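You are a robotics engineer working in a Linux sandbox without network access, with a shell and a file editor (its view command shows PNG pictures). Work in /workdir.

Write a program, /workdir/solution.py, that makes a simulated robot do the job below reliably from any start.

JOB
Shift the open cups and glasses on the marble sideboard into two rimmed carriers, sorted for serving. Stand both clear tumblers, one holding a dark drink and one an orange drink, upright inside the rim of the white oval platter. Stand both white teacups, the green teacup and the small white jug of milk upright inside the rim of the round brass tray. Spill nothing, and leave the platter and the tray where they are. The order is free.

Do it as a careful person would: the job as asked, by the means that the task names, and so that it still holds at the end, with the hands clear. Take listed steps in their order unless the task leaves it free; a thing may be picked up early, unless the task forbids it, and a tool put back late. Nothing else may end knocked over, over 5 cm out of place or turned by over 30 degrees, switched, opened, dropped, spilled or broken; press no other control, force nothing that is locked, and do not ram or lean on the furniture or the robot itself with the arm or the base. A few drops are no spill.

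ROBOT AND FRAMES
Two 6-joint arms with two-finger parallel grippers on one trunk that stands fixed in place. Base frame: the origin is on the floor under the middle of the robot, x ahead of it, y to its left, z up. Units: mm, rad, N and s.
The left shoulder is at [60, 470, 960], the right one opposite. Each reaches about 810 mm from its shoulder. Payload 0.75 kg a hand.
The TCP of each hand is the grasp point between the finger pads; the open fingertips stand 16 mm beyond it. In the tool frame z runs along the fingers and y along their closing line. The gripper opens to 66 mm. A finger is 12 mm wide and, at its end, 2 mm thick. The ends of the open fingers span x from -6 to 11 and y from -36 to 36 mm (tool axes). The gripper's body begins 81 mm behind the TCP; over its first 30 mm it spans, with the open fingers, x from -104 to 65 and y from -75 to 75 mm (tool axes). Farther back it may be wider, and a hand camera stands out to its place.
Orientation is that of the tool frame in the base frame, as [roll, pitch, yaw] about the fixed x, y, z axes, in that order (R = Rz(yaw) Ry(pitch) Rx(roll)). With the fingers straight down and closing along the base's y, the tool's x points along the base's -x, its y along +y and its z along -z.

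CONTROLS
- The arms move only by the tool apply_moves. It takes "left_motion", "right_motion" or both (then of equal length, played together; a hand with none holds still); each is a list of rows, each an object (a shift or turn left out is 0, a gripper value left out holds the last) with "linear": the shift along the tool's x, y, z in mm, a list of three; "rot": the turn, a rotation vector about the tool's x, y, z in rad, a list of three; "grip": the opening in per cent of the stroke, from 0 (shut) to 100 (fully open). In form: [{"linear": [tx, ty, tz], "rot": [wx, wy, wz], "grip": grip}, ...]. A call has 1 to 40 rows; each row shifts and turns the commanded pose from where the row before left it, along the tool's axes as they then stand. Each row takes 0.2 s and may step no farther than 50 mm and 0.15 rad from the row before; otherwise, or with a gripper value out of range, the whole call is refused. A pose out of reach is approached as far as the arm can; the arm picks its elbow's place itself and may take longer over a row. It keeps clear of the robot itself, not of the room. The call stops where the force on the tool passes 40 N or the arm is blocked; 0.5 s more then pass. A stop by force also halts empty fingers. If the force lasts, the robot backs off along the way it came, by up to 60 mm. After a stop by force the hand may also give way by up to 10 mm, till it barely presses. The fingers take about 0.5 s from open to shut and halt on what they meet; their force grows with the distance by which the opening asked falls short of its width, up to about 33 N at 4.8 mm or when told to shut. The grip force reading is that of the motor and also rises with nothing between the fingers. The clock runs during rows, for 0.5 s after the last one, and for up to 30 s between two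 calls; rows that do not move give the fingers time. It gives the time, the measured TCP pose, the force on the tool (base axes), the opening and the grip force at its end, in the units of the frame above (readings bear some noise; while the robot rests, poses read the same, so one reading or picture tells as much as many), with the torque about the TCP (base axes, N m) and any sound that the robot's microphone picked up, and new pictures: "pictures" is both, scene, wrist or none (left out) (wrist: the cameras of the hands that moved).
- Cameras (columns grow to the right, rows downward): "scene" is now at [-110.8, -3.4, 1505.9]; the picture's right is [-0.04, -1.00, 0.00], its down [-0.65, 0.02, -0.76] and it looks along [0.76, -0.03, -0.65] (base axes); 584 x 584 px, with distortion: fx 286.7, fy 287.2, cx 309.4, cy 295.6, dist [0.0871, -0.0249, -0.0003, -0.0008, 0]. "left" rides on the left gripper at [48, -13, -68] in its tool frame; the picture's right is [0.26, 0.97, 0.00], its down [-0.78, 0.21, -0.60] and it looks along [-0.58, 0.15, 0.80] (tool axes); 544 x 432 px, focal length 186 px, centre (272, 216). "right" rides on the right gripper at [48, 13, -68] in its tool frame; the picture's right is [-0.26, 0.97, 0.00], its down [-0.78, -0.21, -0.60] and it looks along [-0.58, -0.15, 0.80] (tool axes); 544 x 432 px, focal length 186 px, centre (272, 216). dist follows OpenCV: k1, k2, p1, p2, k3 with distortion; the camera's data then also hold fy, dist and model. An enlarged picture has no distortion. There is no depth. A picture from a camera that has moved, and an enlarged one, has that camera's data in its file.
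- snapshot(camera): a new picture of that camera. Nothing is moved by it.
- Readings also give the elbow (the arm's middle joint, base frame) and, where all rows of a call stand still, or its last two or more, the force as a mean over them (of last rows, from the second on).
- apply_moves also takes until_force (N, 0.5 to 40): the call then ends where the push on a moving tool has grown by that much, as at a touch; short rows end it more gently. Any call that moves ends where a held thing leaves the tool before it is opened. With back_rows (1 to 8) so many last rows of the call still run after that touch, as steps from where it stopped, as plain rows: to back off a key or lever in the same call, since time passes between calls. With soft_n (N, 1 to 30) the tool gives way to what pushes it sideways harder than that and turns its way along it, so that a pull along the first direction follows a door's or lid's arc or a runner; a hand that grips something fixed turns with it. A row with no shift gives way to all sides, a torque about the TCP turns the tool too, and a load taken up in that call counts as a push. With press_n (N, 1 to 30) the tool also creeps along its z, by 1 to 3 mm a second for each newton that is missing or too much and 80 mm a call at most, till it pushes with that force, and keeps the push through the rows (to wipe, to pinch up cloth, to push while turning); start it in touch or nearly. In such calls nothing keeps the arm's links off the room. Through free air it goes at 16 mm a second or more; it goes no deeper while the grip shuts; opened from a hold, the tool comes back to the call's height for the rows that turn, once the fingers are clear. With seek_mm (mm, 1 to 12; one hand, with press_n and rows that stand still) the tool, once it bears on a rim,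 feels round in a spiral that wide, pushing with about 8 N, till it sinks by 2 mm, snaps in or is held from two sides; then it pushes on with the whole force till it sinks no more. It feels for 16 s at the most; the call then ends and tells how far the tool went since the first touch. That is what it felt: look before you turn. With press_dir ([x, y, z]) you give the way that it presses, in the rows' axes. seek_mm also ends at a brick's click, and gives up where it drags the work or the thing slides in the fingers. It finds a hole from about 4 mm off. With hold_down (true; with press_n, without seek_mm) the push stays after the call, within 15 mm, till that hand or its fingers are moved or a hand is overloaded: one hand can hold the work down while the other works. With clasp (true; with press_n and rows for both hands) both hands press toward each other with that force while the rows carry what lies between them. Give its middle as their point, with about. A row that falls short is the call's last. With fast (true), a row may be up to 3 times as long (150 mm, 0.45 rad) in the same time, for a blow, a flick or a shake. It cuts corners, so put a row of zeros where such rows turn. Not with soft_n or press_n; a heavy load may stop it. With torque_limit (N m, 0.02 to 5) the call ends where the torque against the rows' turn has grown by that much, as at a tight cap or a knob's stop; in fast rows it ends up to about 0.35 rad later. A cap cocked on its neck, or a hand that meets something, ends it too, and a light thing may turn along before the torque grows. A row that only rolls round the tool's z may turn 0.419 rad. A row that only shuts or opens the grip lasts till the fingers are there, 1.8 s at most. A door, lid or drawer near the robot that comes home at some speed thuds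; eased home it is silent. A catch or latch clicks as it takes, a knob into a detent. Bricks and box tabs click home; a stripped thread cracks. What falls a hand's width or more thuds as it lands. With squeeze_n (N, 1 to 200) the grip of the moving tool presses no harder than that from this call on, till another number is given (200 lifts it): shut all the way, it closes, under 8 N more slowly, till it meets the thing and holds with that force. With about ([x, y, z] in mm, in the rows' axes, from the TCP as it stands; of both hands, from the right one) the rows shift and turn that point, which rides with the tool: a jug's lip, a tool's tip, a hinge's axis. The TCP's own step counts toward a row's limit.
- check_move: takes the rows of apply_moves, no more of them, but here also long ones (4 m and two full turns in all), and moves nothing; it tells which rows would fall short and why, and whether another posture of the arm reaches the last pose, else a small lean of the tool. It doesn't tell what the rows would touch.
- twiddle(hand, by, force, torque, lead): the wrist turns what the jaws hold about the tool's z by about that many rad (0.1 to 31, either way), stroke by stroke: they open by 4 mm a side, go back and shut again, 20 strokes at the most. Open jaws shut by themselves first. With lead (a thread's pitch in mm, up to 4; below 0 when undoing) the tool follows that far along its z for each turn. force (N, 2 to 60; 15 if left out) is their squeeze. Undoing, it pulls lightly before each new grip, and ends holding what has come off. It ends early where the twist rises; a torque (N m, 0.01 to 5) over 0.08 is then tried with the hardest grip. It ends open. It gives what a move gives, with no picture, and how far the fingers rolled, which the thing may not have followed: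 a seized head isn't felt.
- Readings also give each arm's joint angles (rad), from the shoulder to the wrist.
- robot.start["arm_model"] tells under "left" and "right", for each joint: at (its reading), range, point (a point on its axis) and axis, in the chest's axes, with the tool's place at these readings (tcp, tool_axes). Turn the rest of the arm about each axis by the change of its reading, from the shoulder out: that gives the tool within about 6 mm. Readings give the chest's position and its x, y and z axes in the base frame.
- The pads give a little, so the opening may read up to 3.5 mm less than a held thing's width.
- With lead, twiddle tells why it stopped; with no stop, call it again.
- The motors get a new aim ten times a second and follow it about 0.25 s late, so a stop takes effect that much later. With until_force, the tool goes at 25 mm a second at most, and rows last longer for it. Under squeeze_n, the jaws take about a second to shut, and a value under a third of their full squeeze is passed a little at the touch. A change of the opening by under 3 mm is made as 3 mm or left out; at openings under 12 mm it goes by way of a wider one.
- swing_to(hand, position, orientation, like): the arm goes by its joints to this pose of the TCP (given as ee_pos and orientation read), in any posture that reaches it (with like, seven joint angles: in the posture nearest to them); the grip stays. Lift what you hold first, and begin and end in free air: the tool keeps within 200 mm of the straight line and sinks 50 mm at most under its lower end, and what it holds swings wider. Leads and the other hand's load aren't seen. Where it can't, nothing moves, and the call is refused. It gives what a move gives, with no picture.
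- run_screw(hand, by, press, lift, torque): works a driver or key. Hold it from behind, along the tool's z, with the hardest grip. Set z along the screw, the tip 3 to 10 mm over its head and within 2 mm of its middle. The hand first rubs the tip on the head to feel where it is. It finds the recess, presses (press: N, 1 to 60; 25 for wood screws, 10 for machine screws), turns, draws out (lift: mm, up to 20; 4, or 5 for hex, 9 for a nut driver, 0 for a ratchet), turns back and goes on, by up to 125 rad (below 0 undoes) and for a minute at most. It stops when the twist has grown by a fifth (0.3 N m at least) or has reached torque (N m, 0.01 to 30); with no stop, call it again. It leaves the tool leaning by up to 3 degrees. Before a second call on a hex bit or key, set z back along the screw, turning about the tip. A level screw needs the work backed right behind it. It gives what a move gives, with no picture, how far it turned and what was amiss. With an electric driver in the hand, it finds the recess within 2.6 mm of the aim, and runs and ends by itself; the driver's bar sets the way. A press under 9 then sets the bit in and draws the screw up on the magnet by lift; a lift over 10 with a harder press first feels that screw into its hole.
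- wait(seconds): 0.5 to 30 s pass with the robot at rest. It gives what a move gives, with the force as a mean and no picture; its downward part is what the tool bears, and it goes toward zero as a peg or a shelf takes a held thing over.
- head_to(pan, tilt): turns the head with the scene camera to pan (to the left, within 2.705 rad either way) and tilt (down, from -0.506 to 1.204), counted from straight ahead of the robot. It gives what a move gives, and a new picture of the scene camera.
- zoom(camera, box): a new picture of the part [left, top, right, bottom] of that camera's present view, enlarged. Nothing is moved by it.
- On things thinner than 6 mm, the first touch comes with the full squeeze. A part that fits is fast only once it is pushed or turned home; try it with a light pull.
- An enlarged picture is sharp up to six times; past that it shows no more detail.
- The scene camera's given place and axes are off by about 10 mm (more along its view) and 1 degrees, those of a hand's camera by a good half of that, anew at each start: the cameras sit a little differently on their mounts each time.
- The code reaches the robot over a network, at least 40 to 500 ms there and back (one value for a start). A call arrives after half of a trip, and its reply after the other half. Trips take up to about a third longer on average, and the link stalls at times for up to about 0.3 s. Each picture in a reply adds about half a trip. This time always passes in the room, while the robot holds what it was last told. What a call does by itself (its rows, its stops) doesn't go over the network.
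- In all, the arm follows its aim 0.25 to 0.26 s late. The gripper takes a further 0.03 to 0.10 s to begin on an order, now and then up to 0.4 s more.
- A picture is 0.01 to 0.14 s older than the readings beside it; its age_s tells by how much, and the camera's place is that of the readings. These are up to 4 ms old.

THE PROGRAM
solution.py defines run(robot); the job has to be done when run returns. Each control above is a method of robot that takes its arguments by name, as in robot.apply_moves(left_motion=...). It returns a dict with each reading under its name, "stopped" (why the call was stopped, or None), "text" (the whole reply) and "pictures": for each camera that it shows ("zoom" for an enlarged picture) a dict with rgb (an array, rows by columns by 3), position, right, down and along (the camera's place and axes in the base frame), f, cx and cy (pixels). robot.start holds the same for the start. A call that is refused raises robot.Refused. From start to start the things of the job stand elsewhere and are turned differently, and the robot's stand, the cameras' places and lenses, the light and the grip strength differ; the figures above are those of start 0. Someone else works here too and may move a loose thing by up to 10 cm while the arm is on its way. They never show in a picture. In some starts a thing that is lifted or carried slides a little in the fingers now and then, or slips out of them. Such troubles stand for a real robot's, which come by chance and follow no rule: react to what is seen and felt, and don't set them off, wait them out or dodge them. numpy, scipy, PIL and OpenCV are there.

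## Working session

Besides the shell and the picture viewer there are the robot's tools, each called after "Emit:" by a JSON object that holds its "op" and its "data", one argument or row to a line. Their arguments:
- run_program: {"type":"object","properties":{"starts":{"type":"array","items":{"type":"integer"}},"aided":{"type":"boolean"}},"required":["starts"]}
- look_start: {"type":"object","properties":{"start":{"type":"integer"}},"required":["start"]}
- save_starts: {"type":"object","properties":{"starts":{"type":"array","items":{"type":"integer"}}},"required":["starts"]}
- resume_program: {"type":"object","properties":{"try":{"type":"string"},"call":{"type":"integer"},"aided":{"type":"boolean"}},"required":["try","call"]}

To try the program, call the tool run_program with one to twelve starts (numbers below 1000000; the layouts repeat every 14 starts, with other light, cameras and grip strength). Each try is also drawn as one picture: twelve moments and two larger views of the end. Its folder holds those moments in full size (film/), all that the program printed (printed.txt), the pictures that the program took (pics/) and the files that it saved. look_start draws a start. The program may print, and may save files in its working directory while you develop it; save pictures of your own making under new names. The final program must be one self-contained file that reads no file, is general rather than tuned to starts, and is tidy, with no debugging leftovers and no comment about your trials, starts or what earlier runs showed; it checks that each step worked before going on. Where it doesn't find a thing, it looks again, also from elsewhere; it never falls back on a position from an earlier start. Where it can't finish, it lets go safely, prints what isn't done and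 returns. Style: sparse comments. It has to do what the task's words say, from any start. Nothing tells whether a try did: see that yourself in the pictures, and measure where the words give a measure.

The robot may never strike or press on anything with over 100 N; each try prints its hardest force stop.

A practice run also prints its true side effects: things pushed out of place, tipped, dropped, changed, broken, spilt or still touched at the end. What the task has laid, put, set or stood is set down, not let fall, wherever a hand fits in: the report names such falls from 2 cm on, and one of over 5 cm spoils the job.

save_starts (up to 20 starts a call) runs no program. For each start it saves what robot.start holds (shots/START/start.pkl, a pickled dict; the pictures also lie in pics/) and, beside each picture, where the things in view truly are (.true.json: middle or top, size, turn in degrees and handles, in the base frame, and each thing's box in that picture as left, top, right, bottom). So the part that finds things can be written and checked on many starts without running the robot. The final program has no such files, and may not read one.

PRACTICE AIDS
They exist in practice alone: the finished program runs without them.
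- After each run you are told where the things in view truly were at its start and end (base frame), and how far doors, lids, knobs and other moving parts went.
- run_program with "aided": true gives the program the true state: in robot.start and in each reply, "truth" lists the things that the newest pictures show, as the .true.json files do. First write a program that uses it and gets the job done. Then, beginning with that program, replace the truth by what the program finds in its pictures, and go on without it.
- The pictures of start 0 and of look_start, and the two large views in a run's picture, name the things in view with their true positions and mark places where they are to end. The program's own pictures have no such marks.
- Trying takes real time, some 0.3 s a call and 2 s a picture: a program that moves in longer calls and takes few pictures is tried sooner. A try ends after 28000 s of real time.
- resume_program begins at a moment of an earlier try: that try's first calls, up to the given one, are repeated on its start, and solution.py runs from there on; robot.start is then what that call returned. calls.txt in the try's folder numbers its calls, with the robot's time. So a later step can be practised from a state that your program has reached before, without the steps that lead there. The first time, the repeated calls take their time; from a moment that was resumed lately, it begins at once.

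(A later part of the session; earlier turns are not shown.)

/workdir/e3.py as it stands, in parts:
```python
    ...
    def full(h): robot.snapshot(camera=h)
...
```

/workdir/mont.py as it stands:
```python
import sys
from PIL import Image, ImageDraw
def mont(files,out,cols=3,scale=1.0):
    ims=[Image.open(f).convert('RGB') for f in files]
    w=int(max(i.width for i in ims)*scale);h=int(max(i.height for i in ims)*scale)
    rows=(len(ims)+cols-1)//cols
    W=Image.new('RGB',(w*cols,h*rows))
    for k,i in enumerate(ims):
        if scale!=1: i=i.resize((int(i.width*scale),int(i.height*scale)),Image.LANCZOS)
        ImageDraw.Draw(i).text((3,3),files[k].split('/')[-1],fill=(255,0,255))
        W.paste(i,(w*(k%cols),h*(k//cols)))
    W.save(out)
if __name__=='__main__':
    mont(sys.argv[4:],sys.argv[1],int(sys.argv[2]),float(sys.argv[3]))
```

Emit:
{"op": "run_program", "data": {
  "starts": [0]
}}

```text
start 0: the program ran to its end; ended at 36 s after 29 calls; force stops 0; side effects: none; picture: runs/005_start0/film.png
truly, at the start (base frame, mm): tumbler middle [588.0, -481.0, 976.0], turned 116.0 degrees; platter top [535.0, -210.0, 936.0], turned 0.0 degrees; tumbler middle [389.0, -412.0, 976.0], turned -61.0 degrees; teacup middle [423.0, -550.0, 961.0], turned 83.0 degrees; brass tray top [520.0, 90.0, 933.0], turned -90.0 degrees; teacup middle [389.0, 342.0, 961.0], turned 88.0 degrees; teacup middle [530.0, 342.0, 961.0], turned 90.0 degrees; milk jug middle [435.0, 552.0, 980.0], turned -101.0 degrees; drawer key middle [365.0, 40.0, 842.0], turned to -0.0 degrees (shut 0.0, open 90.0); brass tray middle [520.0, 90.0, 943.0], turned -90.0 degrees; candle drawer ring middle [352.0, -695.0, 832.0], turned to 0.0 degrees (shut 0.0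, open 120.0); silk daisy middle [547.0, 357.0, 1181.0], turned -90.0 degrees; silk marigold middle [588.0, 319.0, 1181.0], turned -90.0 degrees; silk marigold middle [570.0, 344.0, 1212.0], turned -90.0 degrees; silk marigold middle [609.0, 308.0, 1205.0], turned -90.0 degrees; silk marigold middle [546.0, 409.0, 1181.0], turned -90.0 degrees
truly, at the end (base frame, mm): tumbler middle [588.0, -481.0, 976.0], turned 116.0 degrees; platter top [535.0, -210.0, 936.0], turned 0.0 degrees; tumbler middle [389.0, -412.0, 976.0], turned -61.0 degrees; teacup middle [423.0, -550.0, 961.0], turned 83.0 degrees; brass tray top [520.0, 90.0, 933.0], turned -90.0 degrees; teacup middle [389.0, 342.0, 961.0], turned 88.0 degrees; teacup middle [530.0, 342.0, 961.0], turned 90.0 degrees; milk jug middle [435.0, 552.0, 980.0], turned -101.0 degrees; brass tray middle [520.0, 90.0, 943.0], turned -90.0 degrees; drawer key middle [365.0, 40.0, 842.0], turned to -0.0 degrees (shut 0.0, open 90.0); serving platter middle [535.0, -210.0, 944.0], turned 0.0 degrees; silver drawer middle [574.0, 50.0, 814.0], slid to 0.0 (shut 0.0, open 400.0); silk marigold middle [588.0, 319.0, 1181.0], turned -90.0 degrees; silk marigold middle [609.0, 308.0, 1205.0], turned -90.0 degrees; silk daisy middle [644.0, 312.0, 1183.0], turned -90.0 degrees; silk daisy middle [547.0, 357.0, 1181.0], turned -90.0 degrees
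truly, parts that move: drawer key turns from 0 (shut) to 90 (open) degrees: -0 at the start, -0 to -0 on the way, -0 at the end; candle drawer ring turns from 0 (shut) to 120 (open) degrees: 0 at the start, 0 to 0 on the way, 0 at the end; silver drawer ring turns from 0 (shut) to 120 (open) degrees: 0 at the start, 0 to 0 on the way, 0 at the end; linen drawer ring turns from 0 (shut) to 120 (open) degrees: 0 at the start, 0 to 0 on the way, 0 at the end; silver drawer slides from 0 (shut) to 400 (open) mm: 0 at the start, 0 to 0 on the way, 0 at the end
left cmd [ 250.  250. 1170.] err [ 2.4 -1.9 -3.2] rot [-0.   0.5 -0.2] F [9.1, -10.8, 10.5] open 66.0 0.1 stop None t 1.9
left cmd [ 200.  400. 1170.] err [ 2.  -0.9  0.1] rot [-0.8 -0.2 -0.3] F [6.3, -4.5, 8.2] open 66.0 0.1 stop None t 3.7
left cmd [ 160.  680. 1170.] err [-1.1 -1.2 -6.3] rot [-2.2 -0.2 -0.7] F [-4.2, -7.8, -11.1] open 66.0 0.1 stop None t 6.3
left cmd [ 300.  560. 1130.] err [-5.   2.1 -2.5] rot [-1.4  0.4  0.8] F [-8.7, -3.5, -7.7] open 66.0 0.1 stop None t 10.8
left cmd [ 380.  552. 1110.] err [-4.   2.6 -3.4] rot [-1.4  0.6  0.6] F [-12.0, -3.1, -8.0] open 66.0 0.0 stop None t 12.1
left cmd [ 340.  552. 1070.] err [ 2.7  2.3 -6.9] rot [-1.3  1.2  0. ] F [10.0, 3.3, 6.8] open 66.0 0.0 stop None t 13.7
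left cmd [ 310.  342. 1100.] err [-2.2  3.2  0. ] rot [-1.1  0.2  0.2] F [-6.6, 4.8, -10.6] open 66.0 0.0 stop None t 16.1
left cmd [ 380.  342. 1100.] err [-4.4  2.6 -0.6] rot [-0.9 -0.4  0. ] F [-11.6, 2.9, -9.4] open 66.0 0.1 stop None t 17.7
left cmd [ 280.  342. 1130.] err [ 3.5  0.4 -0.6] rot [-0.6  0.6 -0.2] F [7.8, -4.1, 10.1] open 66.0 0.1 stop None t 19.3
left cmd [ 300.  342. 1130.] err [-1.4  1.6  2.3] rot [-1.7  0.3 -0.3] F [2.7, 0.6, 6.4] open 66.0 0.0 stop None t 21.8
left cmd [ 300.  500. 1130.] err [-1.5 -1.5 -6.3] rot [-0.7  0.4  0.2] F [-4.5, -5.5, -9.2] open 66.0 0.0 stop None t 24.3
left cmd [ 160.  680. 1170.] err [ 0.3  0.4 -9.6] rot [-1.7 -0.7 -0.5] F [-2.4, -7.5, -11.7] open 66.0 0.0 stop None t 27.7
right cmd [ 330. -450. 1130.] err [ 1.  -1.4 -3.5] rot [-0.6  1.1 -0.2] F [8.5, 0.5, 8.7] open 66.0 0.1 stop None t 29.9
right cmd [ 420. -200. 1130.] err [-1.7  1.5 -7.1] rot [-1.2  0.7  0.2] F [-4.1, -12.4, -3.6] open 66.0 0.0 stop None t 32.5
right cmd [ 480.    0. 1100.] err [ -2.5   1.4 -11. ] rot [-1.5 -0.  -0.3] F [-12.5, -8.4, -1.7] open 66.0 0.0 stop None t 35.8
```

```bash
cd /workdir; cat runs/005*/printed.txt | cut -c1-100;  python3 mont.py /tmp/m.png 4 0.8 runs/005_start0/pics/*_zoom.png; python3 mont.py /tmp/m2.png 3 1 runs/005_start0/pics/0[1-9]*_left.png runs/005_start0/pics/0[1-9]*_right.png
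```

```text
left cmd [ 250.  250. 1170.] err [ 2.4 -1.9 -3.2] rot [-0.   0.5 -0.2] F [9.1, -10.8, 10.5] open 66.
left cmd [ 200.  400. 1170.] err [ 2.  -0.9  0.1] rot [-0.8 -0.2 -0.3] F [6.3, -4.5, 8.2] open 66.0 
left cmd [ 160.  680. 1170.] err [-1.1 -1.2 -6.3] rot [-2.2 -0.2 -0.7] F [-4.2, -7.8, -11.1] open 66
left cmd [ 300.  560. 1130.] err [-5.   2.1 -2.5] rot [-1.4  0.4  0.8] F [-8.7, -3.5, -7.7] open 66.
left cmd [ 380.  552. 1110.] err [-4.   2.6 -3.4] rot [-1.4  0.6  0.6] F [-12.0, -3.1, -8.0] open 66
left cmd [ 340.  552. 1070.] err [ 2.7  2.3 -6.9] rot [-1.3  1.2  0. ] F [10.0, 3.3, 6.8] open 66.0 
left cmd [ 310.  342. 1100.] err [-2.2  3.2  0. ] rot [-1.1  0.2  0.2] F [-6.6, 4.8, -10.6] open 66.
left cmd [ 380.  342. 1100.] err [-4.4  2.6 -0.6] rot [-0.9 -0.4  0. ] F [-11.6, 2.9, -9.4] open 66.
left cmd [ 280.  342. 1130.] err [ 3.5  0.4 -0.6] rot [-0.6  0.6 -0.2] F [7.8, -4.1, 10.1] open 66.0
left cmd [ 300.  342. 1130.] err [-1.4  1.6  2.3] rot [-1.7  0.3 -0.3] F [2.7, 0.6, 6.4] open 66.0 0
left cmd [ 300.  500. 1130.] err [-1.5 -1.5 -6.3] rot [-0.7  0.4  0.2] F [-4.5, -5.5, -9.2] open 66.
left cmd [ 160.  680. 1170.] err [ 0.3  0.4 -9.6] rot [-1.7 -0.7 -0.5] F [-2.4, -7.5, -11.7] open 66
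right cmd [ 330. -450. 1130.] err [ 1.  -1.4 -3.5] rot [-0.6  1.1 -0.2] F [8.5, 0.5, 8.7] open 66.0 
right cmd [ 420. -200. 1130.] err [-1.7  1.5 -7.1] rot [-1.2  0.7  0.2] F [-4.1, -12.4, -3.6] open 6
right cmd [ 480.    0. 1100.] err [ -2.5   1.4 -11. ] rot [-1.5 -0.  -0.3] F [-12.5, -8.4, -1.7] ope
```

View /tmp/m.png

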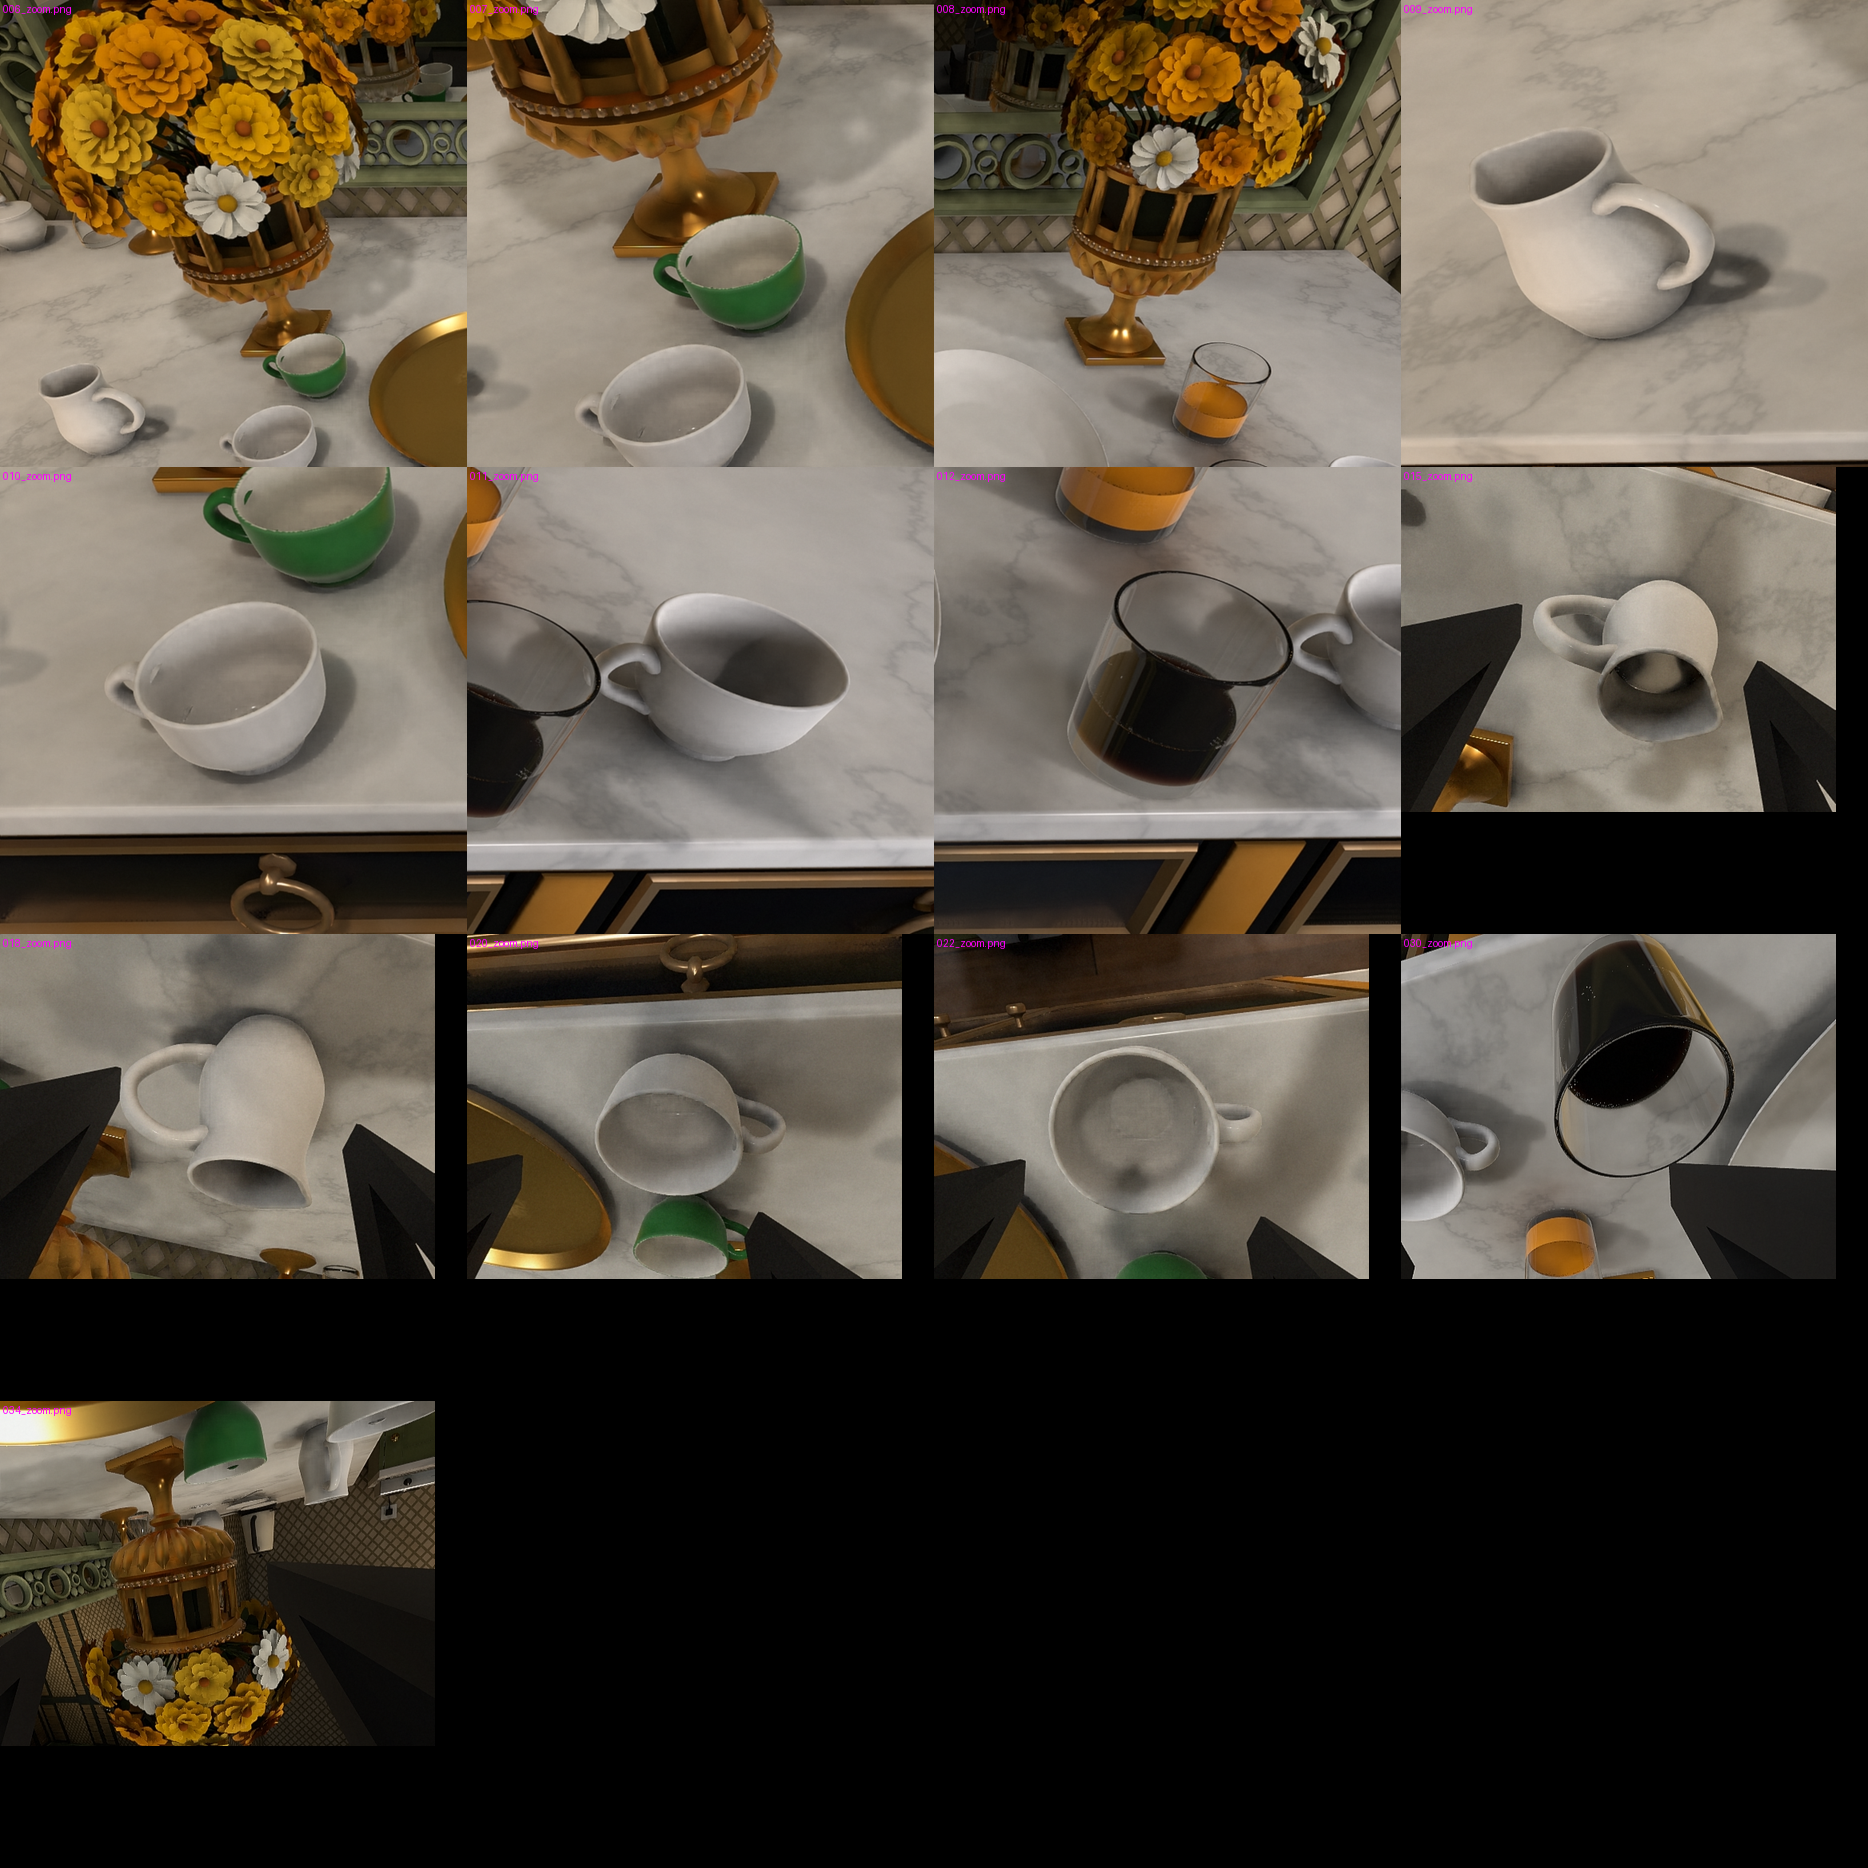

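View /tmp/m2.png

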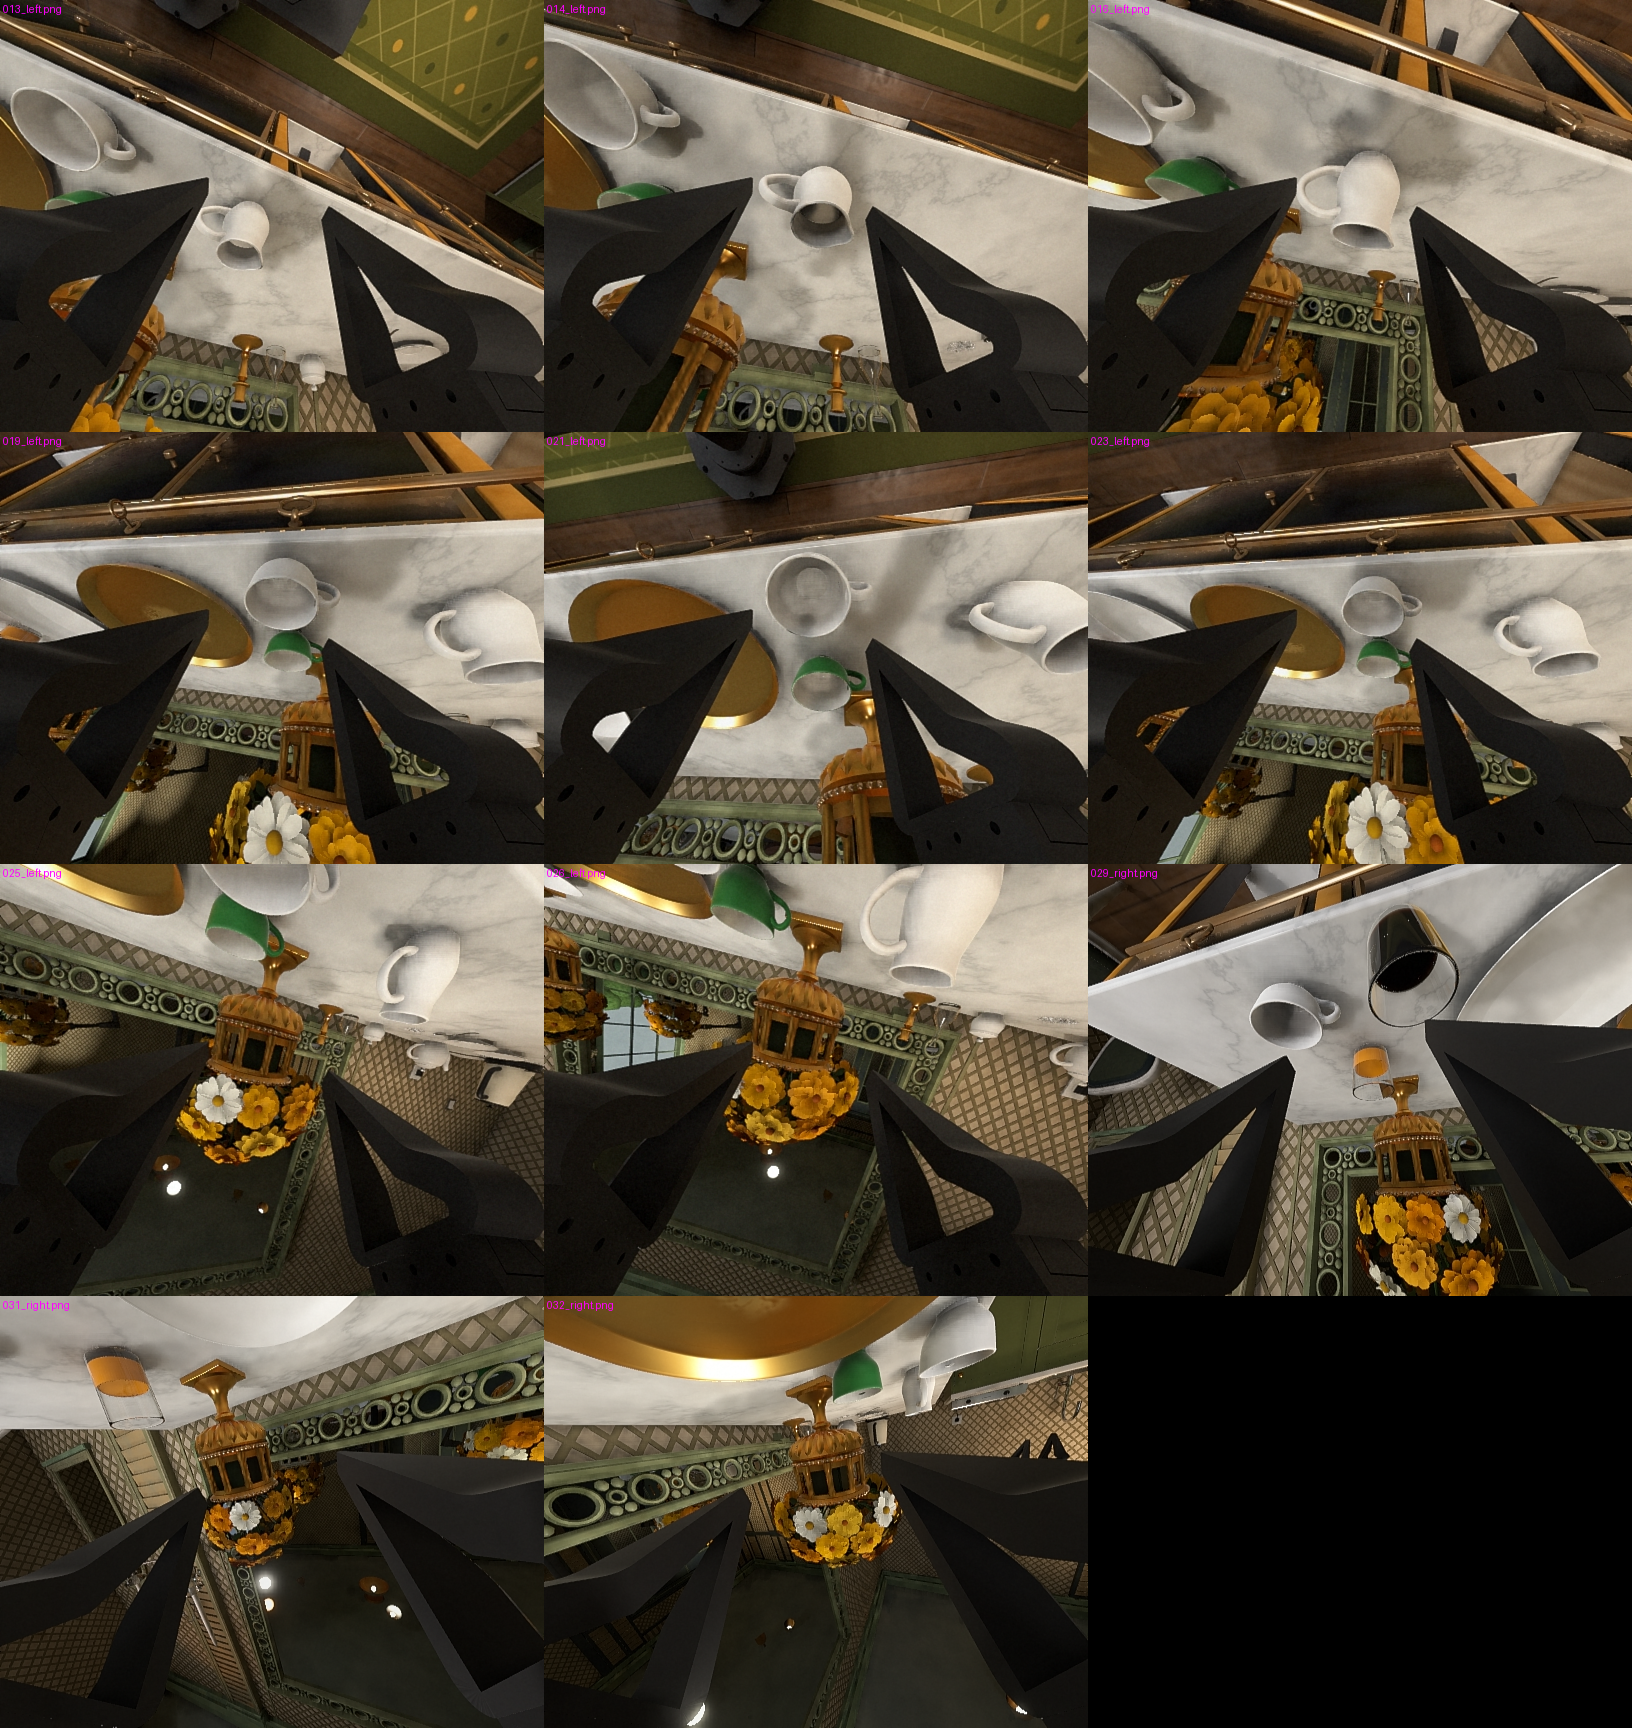

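```bash
cd /workdir; cat > dev.py <<'E'
import numpy as np, json, cv2, glob, pickle
from scipy.spatial.transform import Rotation as Rot
from scipy.ndimage import map_coordinates
np.set_printoptions(precision=2,suppress=True,linewidth=200)
def load(f):
    c=json.load(open(f[:-4]+'.json'))
    for k in ('position','right','down','along','dist'):
        if k in c: c[k]=np.array(c[k],float)
    c['rgb']=cv2.imread(f)[:,:,::-1].copy();return c
def adjust(c,d):
    c=dict(c);R=Rot.from_rotvec(np.radians(d[3:6])).as_matrix()
    c['position']=c['position']+d[:3]
    for k in('right','down','along'): c[k]=R@c[k]
    return c
def proj(c,P):
    d=np.atleast_2d(P)-c['position'];z=d@c['along'];x=d@c['right']/z;y=d@c['down']/z
    if 'dist' in c:
        k1,k2,p1,p2,k3=c['dist'];r2=x*x+y*y;g=1+k1*r2+k2*r2*r2+k3*r2**3
        x,y=x*g+2*p1*x*y+p2*(r2+2*x*x),y*g+p1*(r2+2*y*y)+2*p2*x*y
    return np.stack([c['cx']+c['f']*x,c['cy']+c.get('fy',c['f'])*y],-1)
def ray(c,uv):
    uv=np.atleast_2d(uv);d=c['along']+np.outer((uv[:,0]-c['cx'])/c['f'],c['right'])+np.outer((uv[:,1]-c['cy'])/c['f'],c['down']);return d
def hit(c,uv,z):
    d=ray(c,uv);return c['position']+d*((z-c['position'][2])/d[:,2])[:,None]
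def circ(c,r,z,n=90):
    a=np.linspace(0,2*np.pi,n,endpoint=False);return np.c_[c[0]+r*np.cos(a),c[1]+r*np.sin(a),np.full(n,z)]
def draw(c,curves,s=2,crop=None):
    im=cv2.resize(c['rgb'],None,fx=s,fy=s,interpolation=cv2.INTER_CUBIC)
    for P,col in curves:
        for u,v in proj(c,P):
            if abs(u)<5000 and abs(v)<5000: cv2.circle(im,(int(round((u+.5)*s-.5)),int(round((v+.5)*s-.5))),1,col,-1)
    return im
def save(ims,f,cols=2):
    h=max(i.shape[0] for i in ims);w=max(i.shape[1] for i in ims)
    W=np.zeros((h*((len(ims)+cols-1)//cols),w*cols,3),np.uint8)
    for k,i in enumerate(ims):
        if i.ndim==2: i=np.dstack([i]*3)
        W[h*(k//cols):h*(k//cols)+i.shape[0],w*(k%cols):w*(k%cols)+i.shape[1]]=i
    cv2.imwrite(f,W[:,:,::-1])
E
python3 - <<'E'
from dev import *
D='runs/005_start0/pics/'
D2='runs/002_start0/pics/'
cur=[(circ([389,342],43,992),(255,0,0)),(circ([530,342],43,992),(255,0,0)),(circ([423,-550],43,992),(255,0,0)),(circ([389,-412],39.5,1022),(255,0,0)),(circ([588,-481],39.5,1022),(255,0,0)),(circ([520,90],165,955,300),(255,0,0)),(circ([435,552],25,1030),(255,0,0))]
save([draw(load(f),cur,1.4) for f in (D+'007_zoom.png',D+'009_zoom.png',D+'011_zoom.png',D2+'006_zoom.png')],'/tmp/m.png')
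E
```

```text
(no output)
```

View /tmp/m.png

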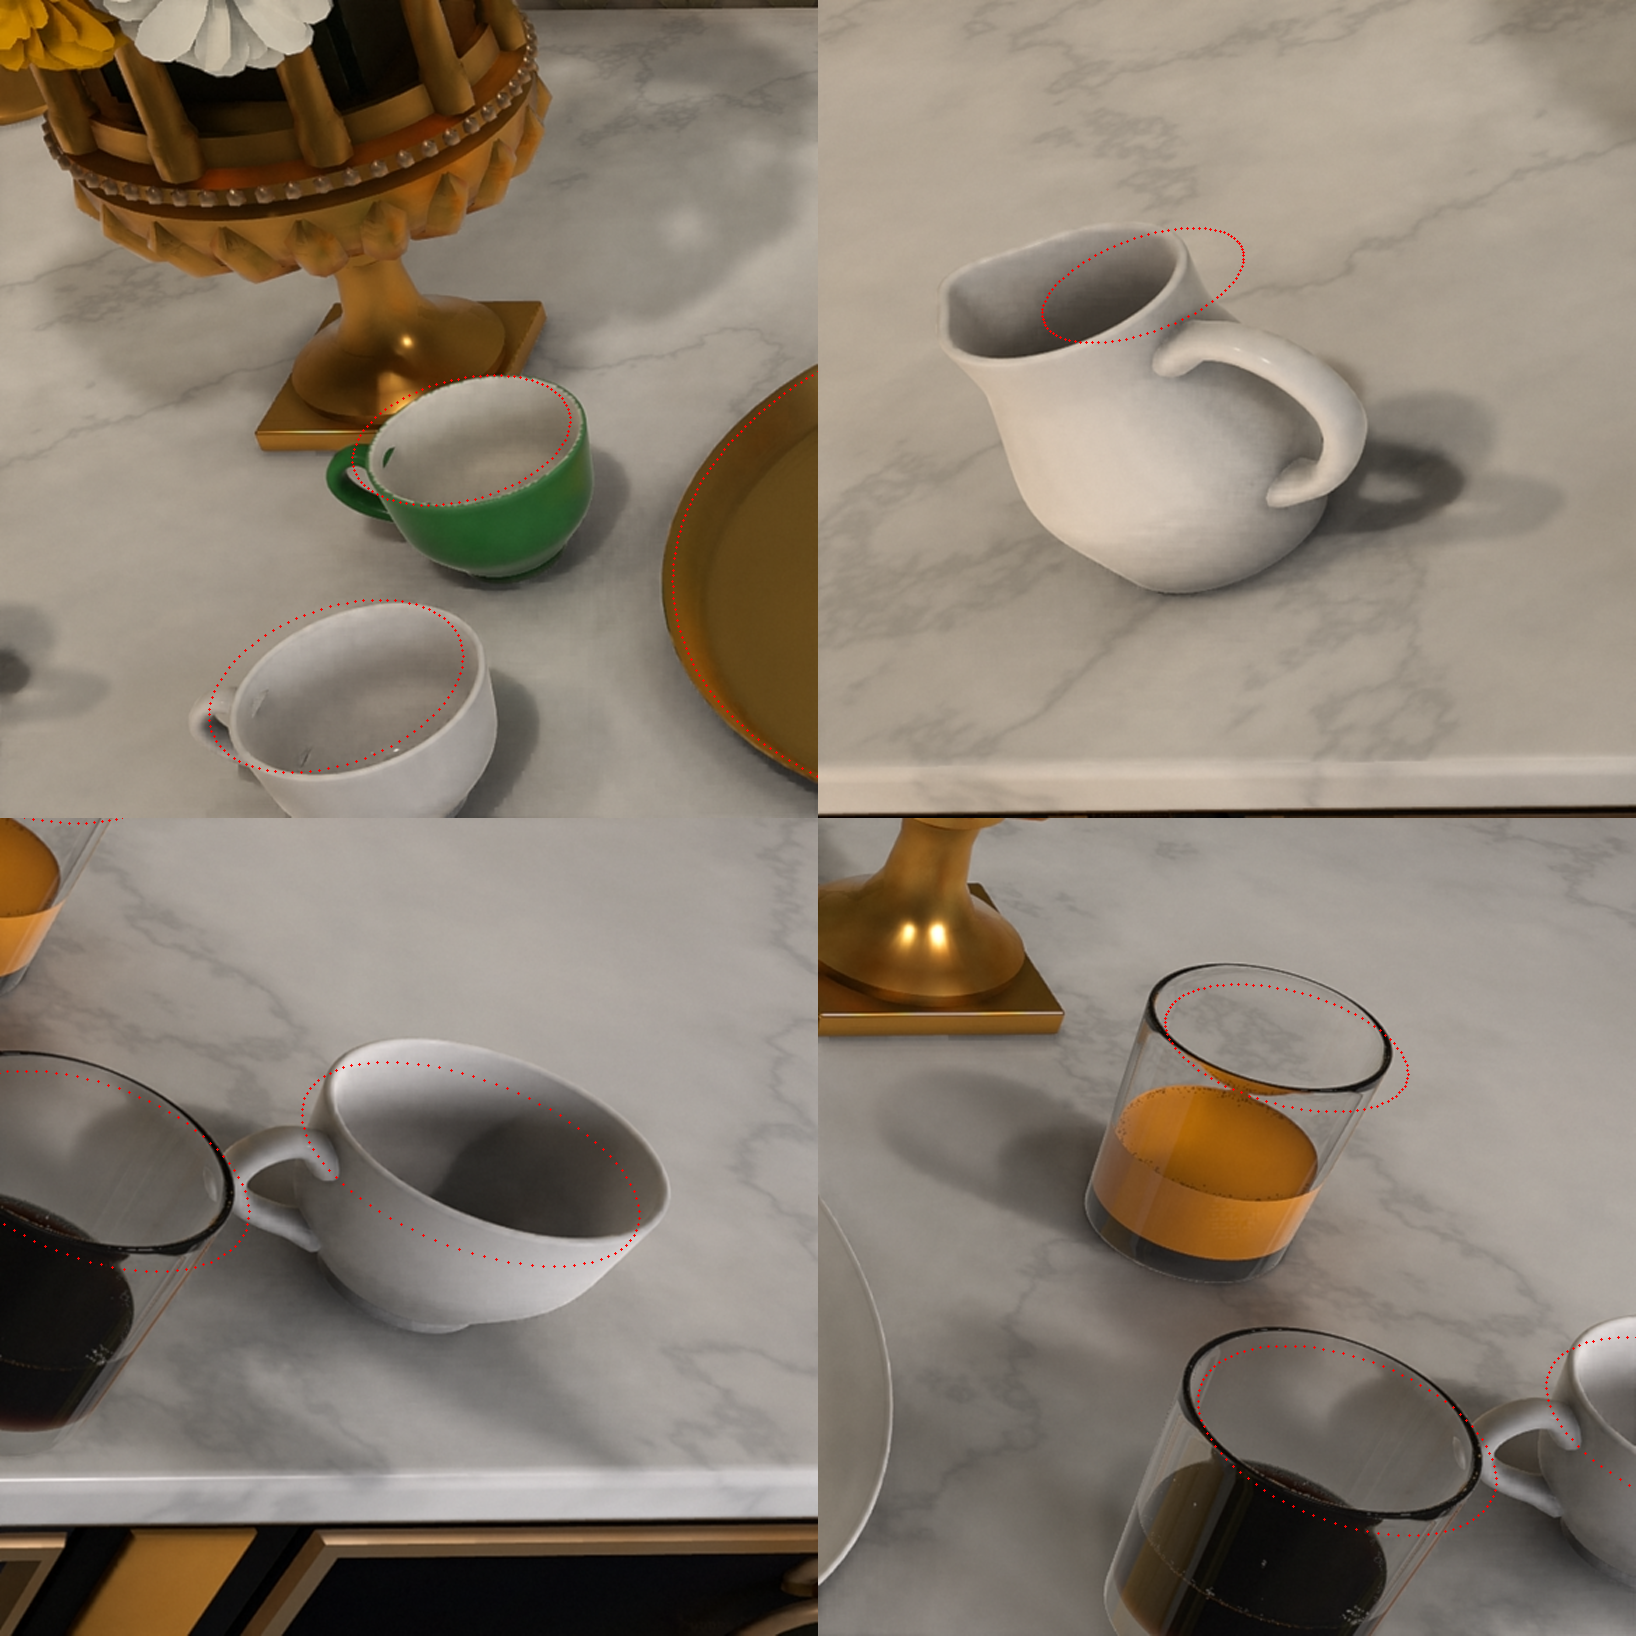

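```bash
cd /workdir; cat > shapefit.py <<'E'
from dev import *
from scipy.interpolate import CubicSpline, PchipInterpolator
def unit(v): return v/np.maximum(np.linalg.norm(v,axis=-1,keepdims=True),1e-9)
def prep(c,sig=1.2):
    g=np.log(c['rgb'].astype(np.float32)+12)
    g=cv2.GaussianBlur(g,(0,0),sig).mean(2)
    c['gx']=cv2.Sobel(g,cv2.CV_32F,1,0)/8;c['gy']=cv2.Sobel(g,cv2.CV_32F,0,1)/8;return c
def model(S,eye):
    pr=PchipInterpolator(S['z'],S['r'])
    out=[]
    a=np.linspace(-np.pi,np.pi,72,endpoint=False)
    def rim(a):
        b=np.exp(-((np.pi-np.abs((a+np.pi)%(2*np.pi)-np.pi))/S['sw'])**2)
        r=S['rr']+S['sp']*b
        return np.c_[r*np.cos(a),r*np.sin(a),S['rz']+S['sz']*b]
    P=rim(a);T=unit(rim(a+.01)-rim(a-.01));n=unit(np.cross(T,P-eye));n*=np.sign(n[:,2:3]+1e-9)
    out.append((P+S['rho']*n,T,np.abs(n[:,2])>.1))
    z=np.linspace(S['z'][0]+1,S['ztop'],30);r=pr(z);d=pr(z,1)
    q=(r+d*(eye[2]-z))/np.hypot(*eye[:2]);ph=np.arctan2(eye[1],eye[0])
    def hidden(P,m):
        zz=np.linspace(0,S['z'][-1],50)
        t=(zz[None]-P[:,2:3])/(eye[2]-P[:,2:3])
        xy=P[:,None,:2]+t[...,None]*(eye[:2]-P[:,:2])[:,None]
        return ((t>0)&(np.linalg.norm(xy,axis=-1)<pr(zz)-m)).any(1)
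    for s in(-1,1):
        b=ph+s*np.arccos(np.clip(q,-1,1));P=np.c_[r*np.cos(b),r*np.sin(b),z]
        N=np.c_[np.cos(b),np.sin(b),-d];out.append((P,unit(np.cross(N,P-eye)),(np.abs(q)<1)&~hidden(P,.3)))
    b=ph+np.linspace(-1.3,1.3,14);P=np.c_[S['r'][0]*np.cos(b),S['r'][0]*np.sin(b),0*b+.5]
    out.append((P,np.c_[-np.sin(b),np.cos(b),0*b],~hidden(P,.5)))
    h=CubicSpline(np.linspace(0,1,len(S['hu'])),np.c_[S['hu'],np.zeros(len(S['hu'])),S['hz']])
    t=np.linspace(0,1,24);C=h(t);T=unit(h(t,1));n=unit(np.cross(T,C-eye))
    for s in(-1,1):
        P=C+s*S['hr']*n;out.append((P,T,~hidden(P,0)&(np.hypot(P[:,0],P[:,1])>pr(P[:,2])+2)))
    return [np.concatenate(x) for x in zip(*out)]
def pack(S,keys): return np.concatenate([np.atleast_1d(S[k]) for k in keys]).astype(float)
def unpack(S,keys,x):
    S=dict(S);i=0
    for k in keys:
        n=np.size(S[k]);S[k]=x[i:i+n] if np.ndim(S[k]) else x[i];i+=n
    return S
def view(S,c,v):
    R=Rot.from_euler('z',v[5],degrees=True).as_matrix();R=Rot.from_rotvec(np.radians([v[3],v[4],0])).as_matrix()@R
    P,T,ok=model(S,R.T@(c['position']-v[:3]));P=P@R.T+v[:3];T=T@R.T
    u=proj(c,P);t=unit(proj(c,P+.1*T)-u)
    return u,np.c_[-t[:,1],t[:,0]],ok,P
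def measure(c,u,n,k):
    s=np.arange(-k,k+.01,.5);q=u[:,None]+s[None,:,None]*n[:,None]
    gx=map_coordinates(c['gx'],[q[...,1],q[...,0]],order=1);gy=map_coordinates(c['gy'],[q[...,1],q[...,0]],order=1)
    g=np.abs(gx*n[:,:1]+gy*n[:,1:])-np.abs(gx*n[:,1:]-gy*n[:,:1])
    j=(g*np.exp(-.5*(s/k)**2)).argmax(1);m=g[np.arange(len(j)),j]
    return s[j],np.clip(m/.01,0,1)*(j>0)*(j<len(s)-1)
def fit(S,keys,sig,cams,V,vs,ks):
    x0=np.r_[pack(S,keys),np.ravel(V)];ns=len(x0)-6*len(V);x=x0.copy();pw=1/np.r_[np.full(ns,sig),np.ravel(vs)]
    for k in ks:
        H=np.diag(pw**2);b=pw**2*(x0-x)
        for i,c in enumerate(cams):
            f=lambda x:view(unpack(S,keys,x[:ns]),c,x[ns+6*i:ns+6*i+6])
            u,n,ok,_=f(x);d,w=measure(c,u,n,k);w=w*ok/(1+(d/(k/3))**2)
            J=np.zeros((len(u),len(x)))
            for j in list(range(ns))+list(range(ns+6*i,ns+6*i+6)):
                y=x.copy();y[j]+=.01;J[:,j]=((f(y)[0]-u)*n).sum(1)/.01
            J=np.clip(J,-20,20);H+=J.T@(J*w[:,None])/(k/3)**2;b+=J.T@(w*d)/(k/3)**2
        x+=np.linalg.solve(H,b)
    return unpack(S,keys,x[:ns]),x[ns:].reshape(-1,6)
def show(S,cams,V,f,cols=3):
    ims=[]
    for c,v in zip(cams,V):
        u,n,ok,P=view(S,c,v);im=draw(c,[(P[ok],(255,0,0))],2);m=(u[ok].min(0)+u[ok].max(0)).astype(int)
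        im=cv2.copyMakeBorder(im,400,400,400,400,0)[m[1]+80:m[1]+720,m[0]+80:m[0]+720];ims.append(im)
    save(ims,f,cols)
def pnp(c,r,uv,z):
    """start pose from the picture's rim middle"""
    return np.r_[hit(c,uv,z)[0,:2]]
E
python3 - <<'E'
from shapefit import *
D='runs/005_start0/pics/';D2='runs/002_start0/pics/'
S=dict(z=[0,4,7,12,20,30,45,61],r=np.array([22,22,25,30,35.5,39.5,42,43.]),ztop=58,rr=41.5,rz=60.5,rho=1.5,sp=0,sz=0,sw=1,hu=np.array([42,54,65,61,48,36.]),hz=np.array([50,53,45,33,26,22.]),hr=4)
cams=[prep(load(f)) for f in (D2+'005_zoom.png',D2+'005_zoom.png',D+'011_zoom.png',D+'020_zoom.png',D+'022_zoom.png',D+'030_zoom.png')]
uv=[(461,142),(360,352),(353,229),(252,259),(251,245),(6,262)]
V=[np.r_[hit(c,u,991)[0,:2],930,0,0,y] for c,u,y in zip(cams,uv,[90,88,83,88,88,83])]
cams=cams[:5];V=V[:5]
vs=[[20,20,20,1,1,1]]*3+[[20,20,20,5,5,5]]*2
S,V=fit(S,['r'],.001,cams,V,vs,[12,12,8,8,6,6,4,4])
S,V=fit(S,['r','hu','hz','hr','rho'],2,cams,V,vs,[8,8,6,6,4,4,3,3,3])
print(S,V);show(S,cams,V,'/tmp/m.png')
pickle.dump(S,open('cupS.pkl','wb'))
E
```

```text
{'z': [0, 4, 7, 12, 20, 30, 45, 61], 'r': array([21.25, 21.4 , 24.28, 28.52, 34.42, 39.02, 41.11, 42.54]), 'ztop': 58, 'rr': 41.5, 'rz': 60.5, 'rho': np.float64(0.6956317487629851), 'sp': 0, 'sz': 0, 'sw': 1, 'hu': array([42.6 , 54.39, 61.84, 59.91, 49.07, 36.77]), 'hz': array([49.03, 52.3 , 44.05, 32.81, 24.71, 19.89]), 'hr': np.float64(4.262973742780196)} [[ 518.72  330.77  939.79    0.95   -1.5    91.73]
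 [ 375.2   325.57  943.37   -0.41   -0.36   87.67]
 [ 416.99 -546.88  945.94    0.24    0.12   83.92]
 [ 398.2   333.21  936.52    2.09   -1.25   90.53]
 [ 407.27  339.37  931.69    6.69  -12.13   94.35]]
```

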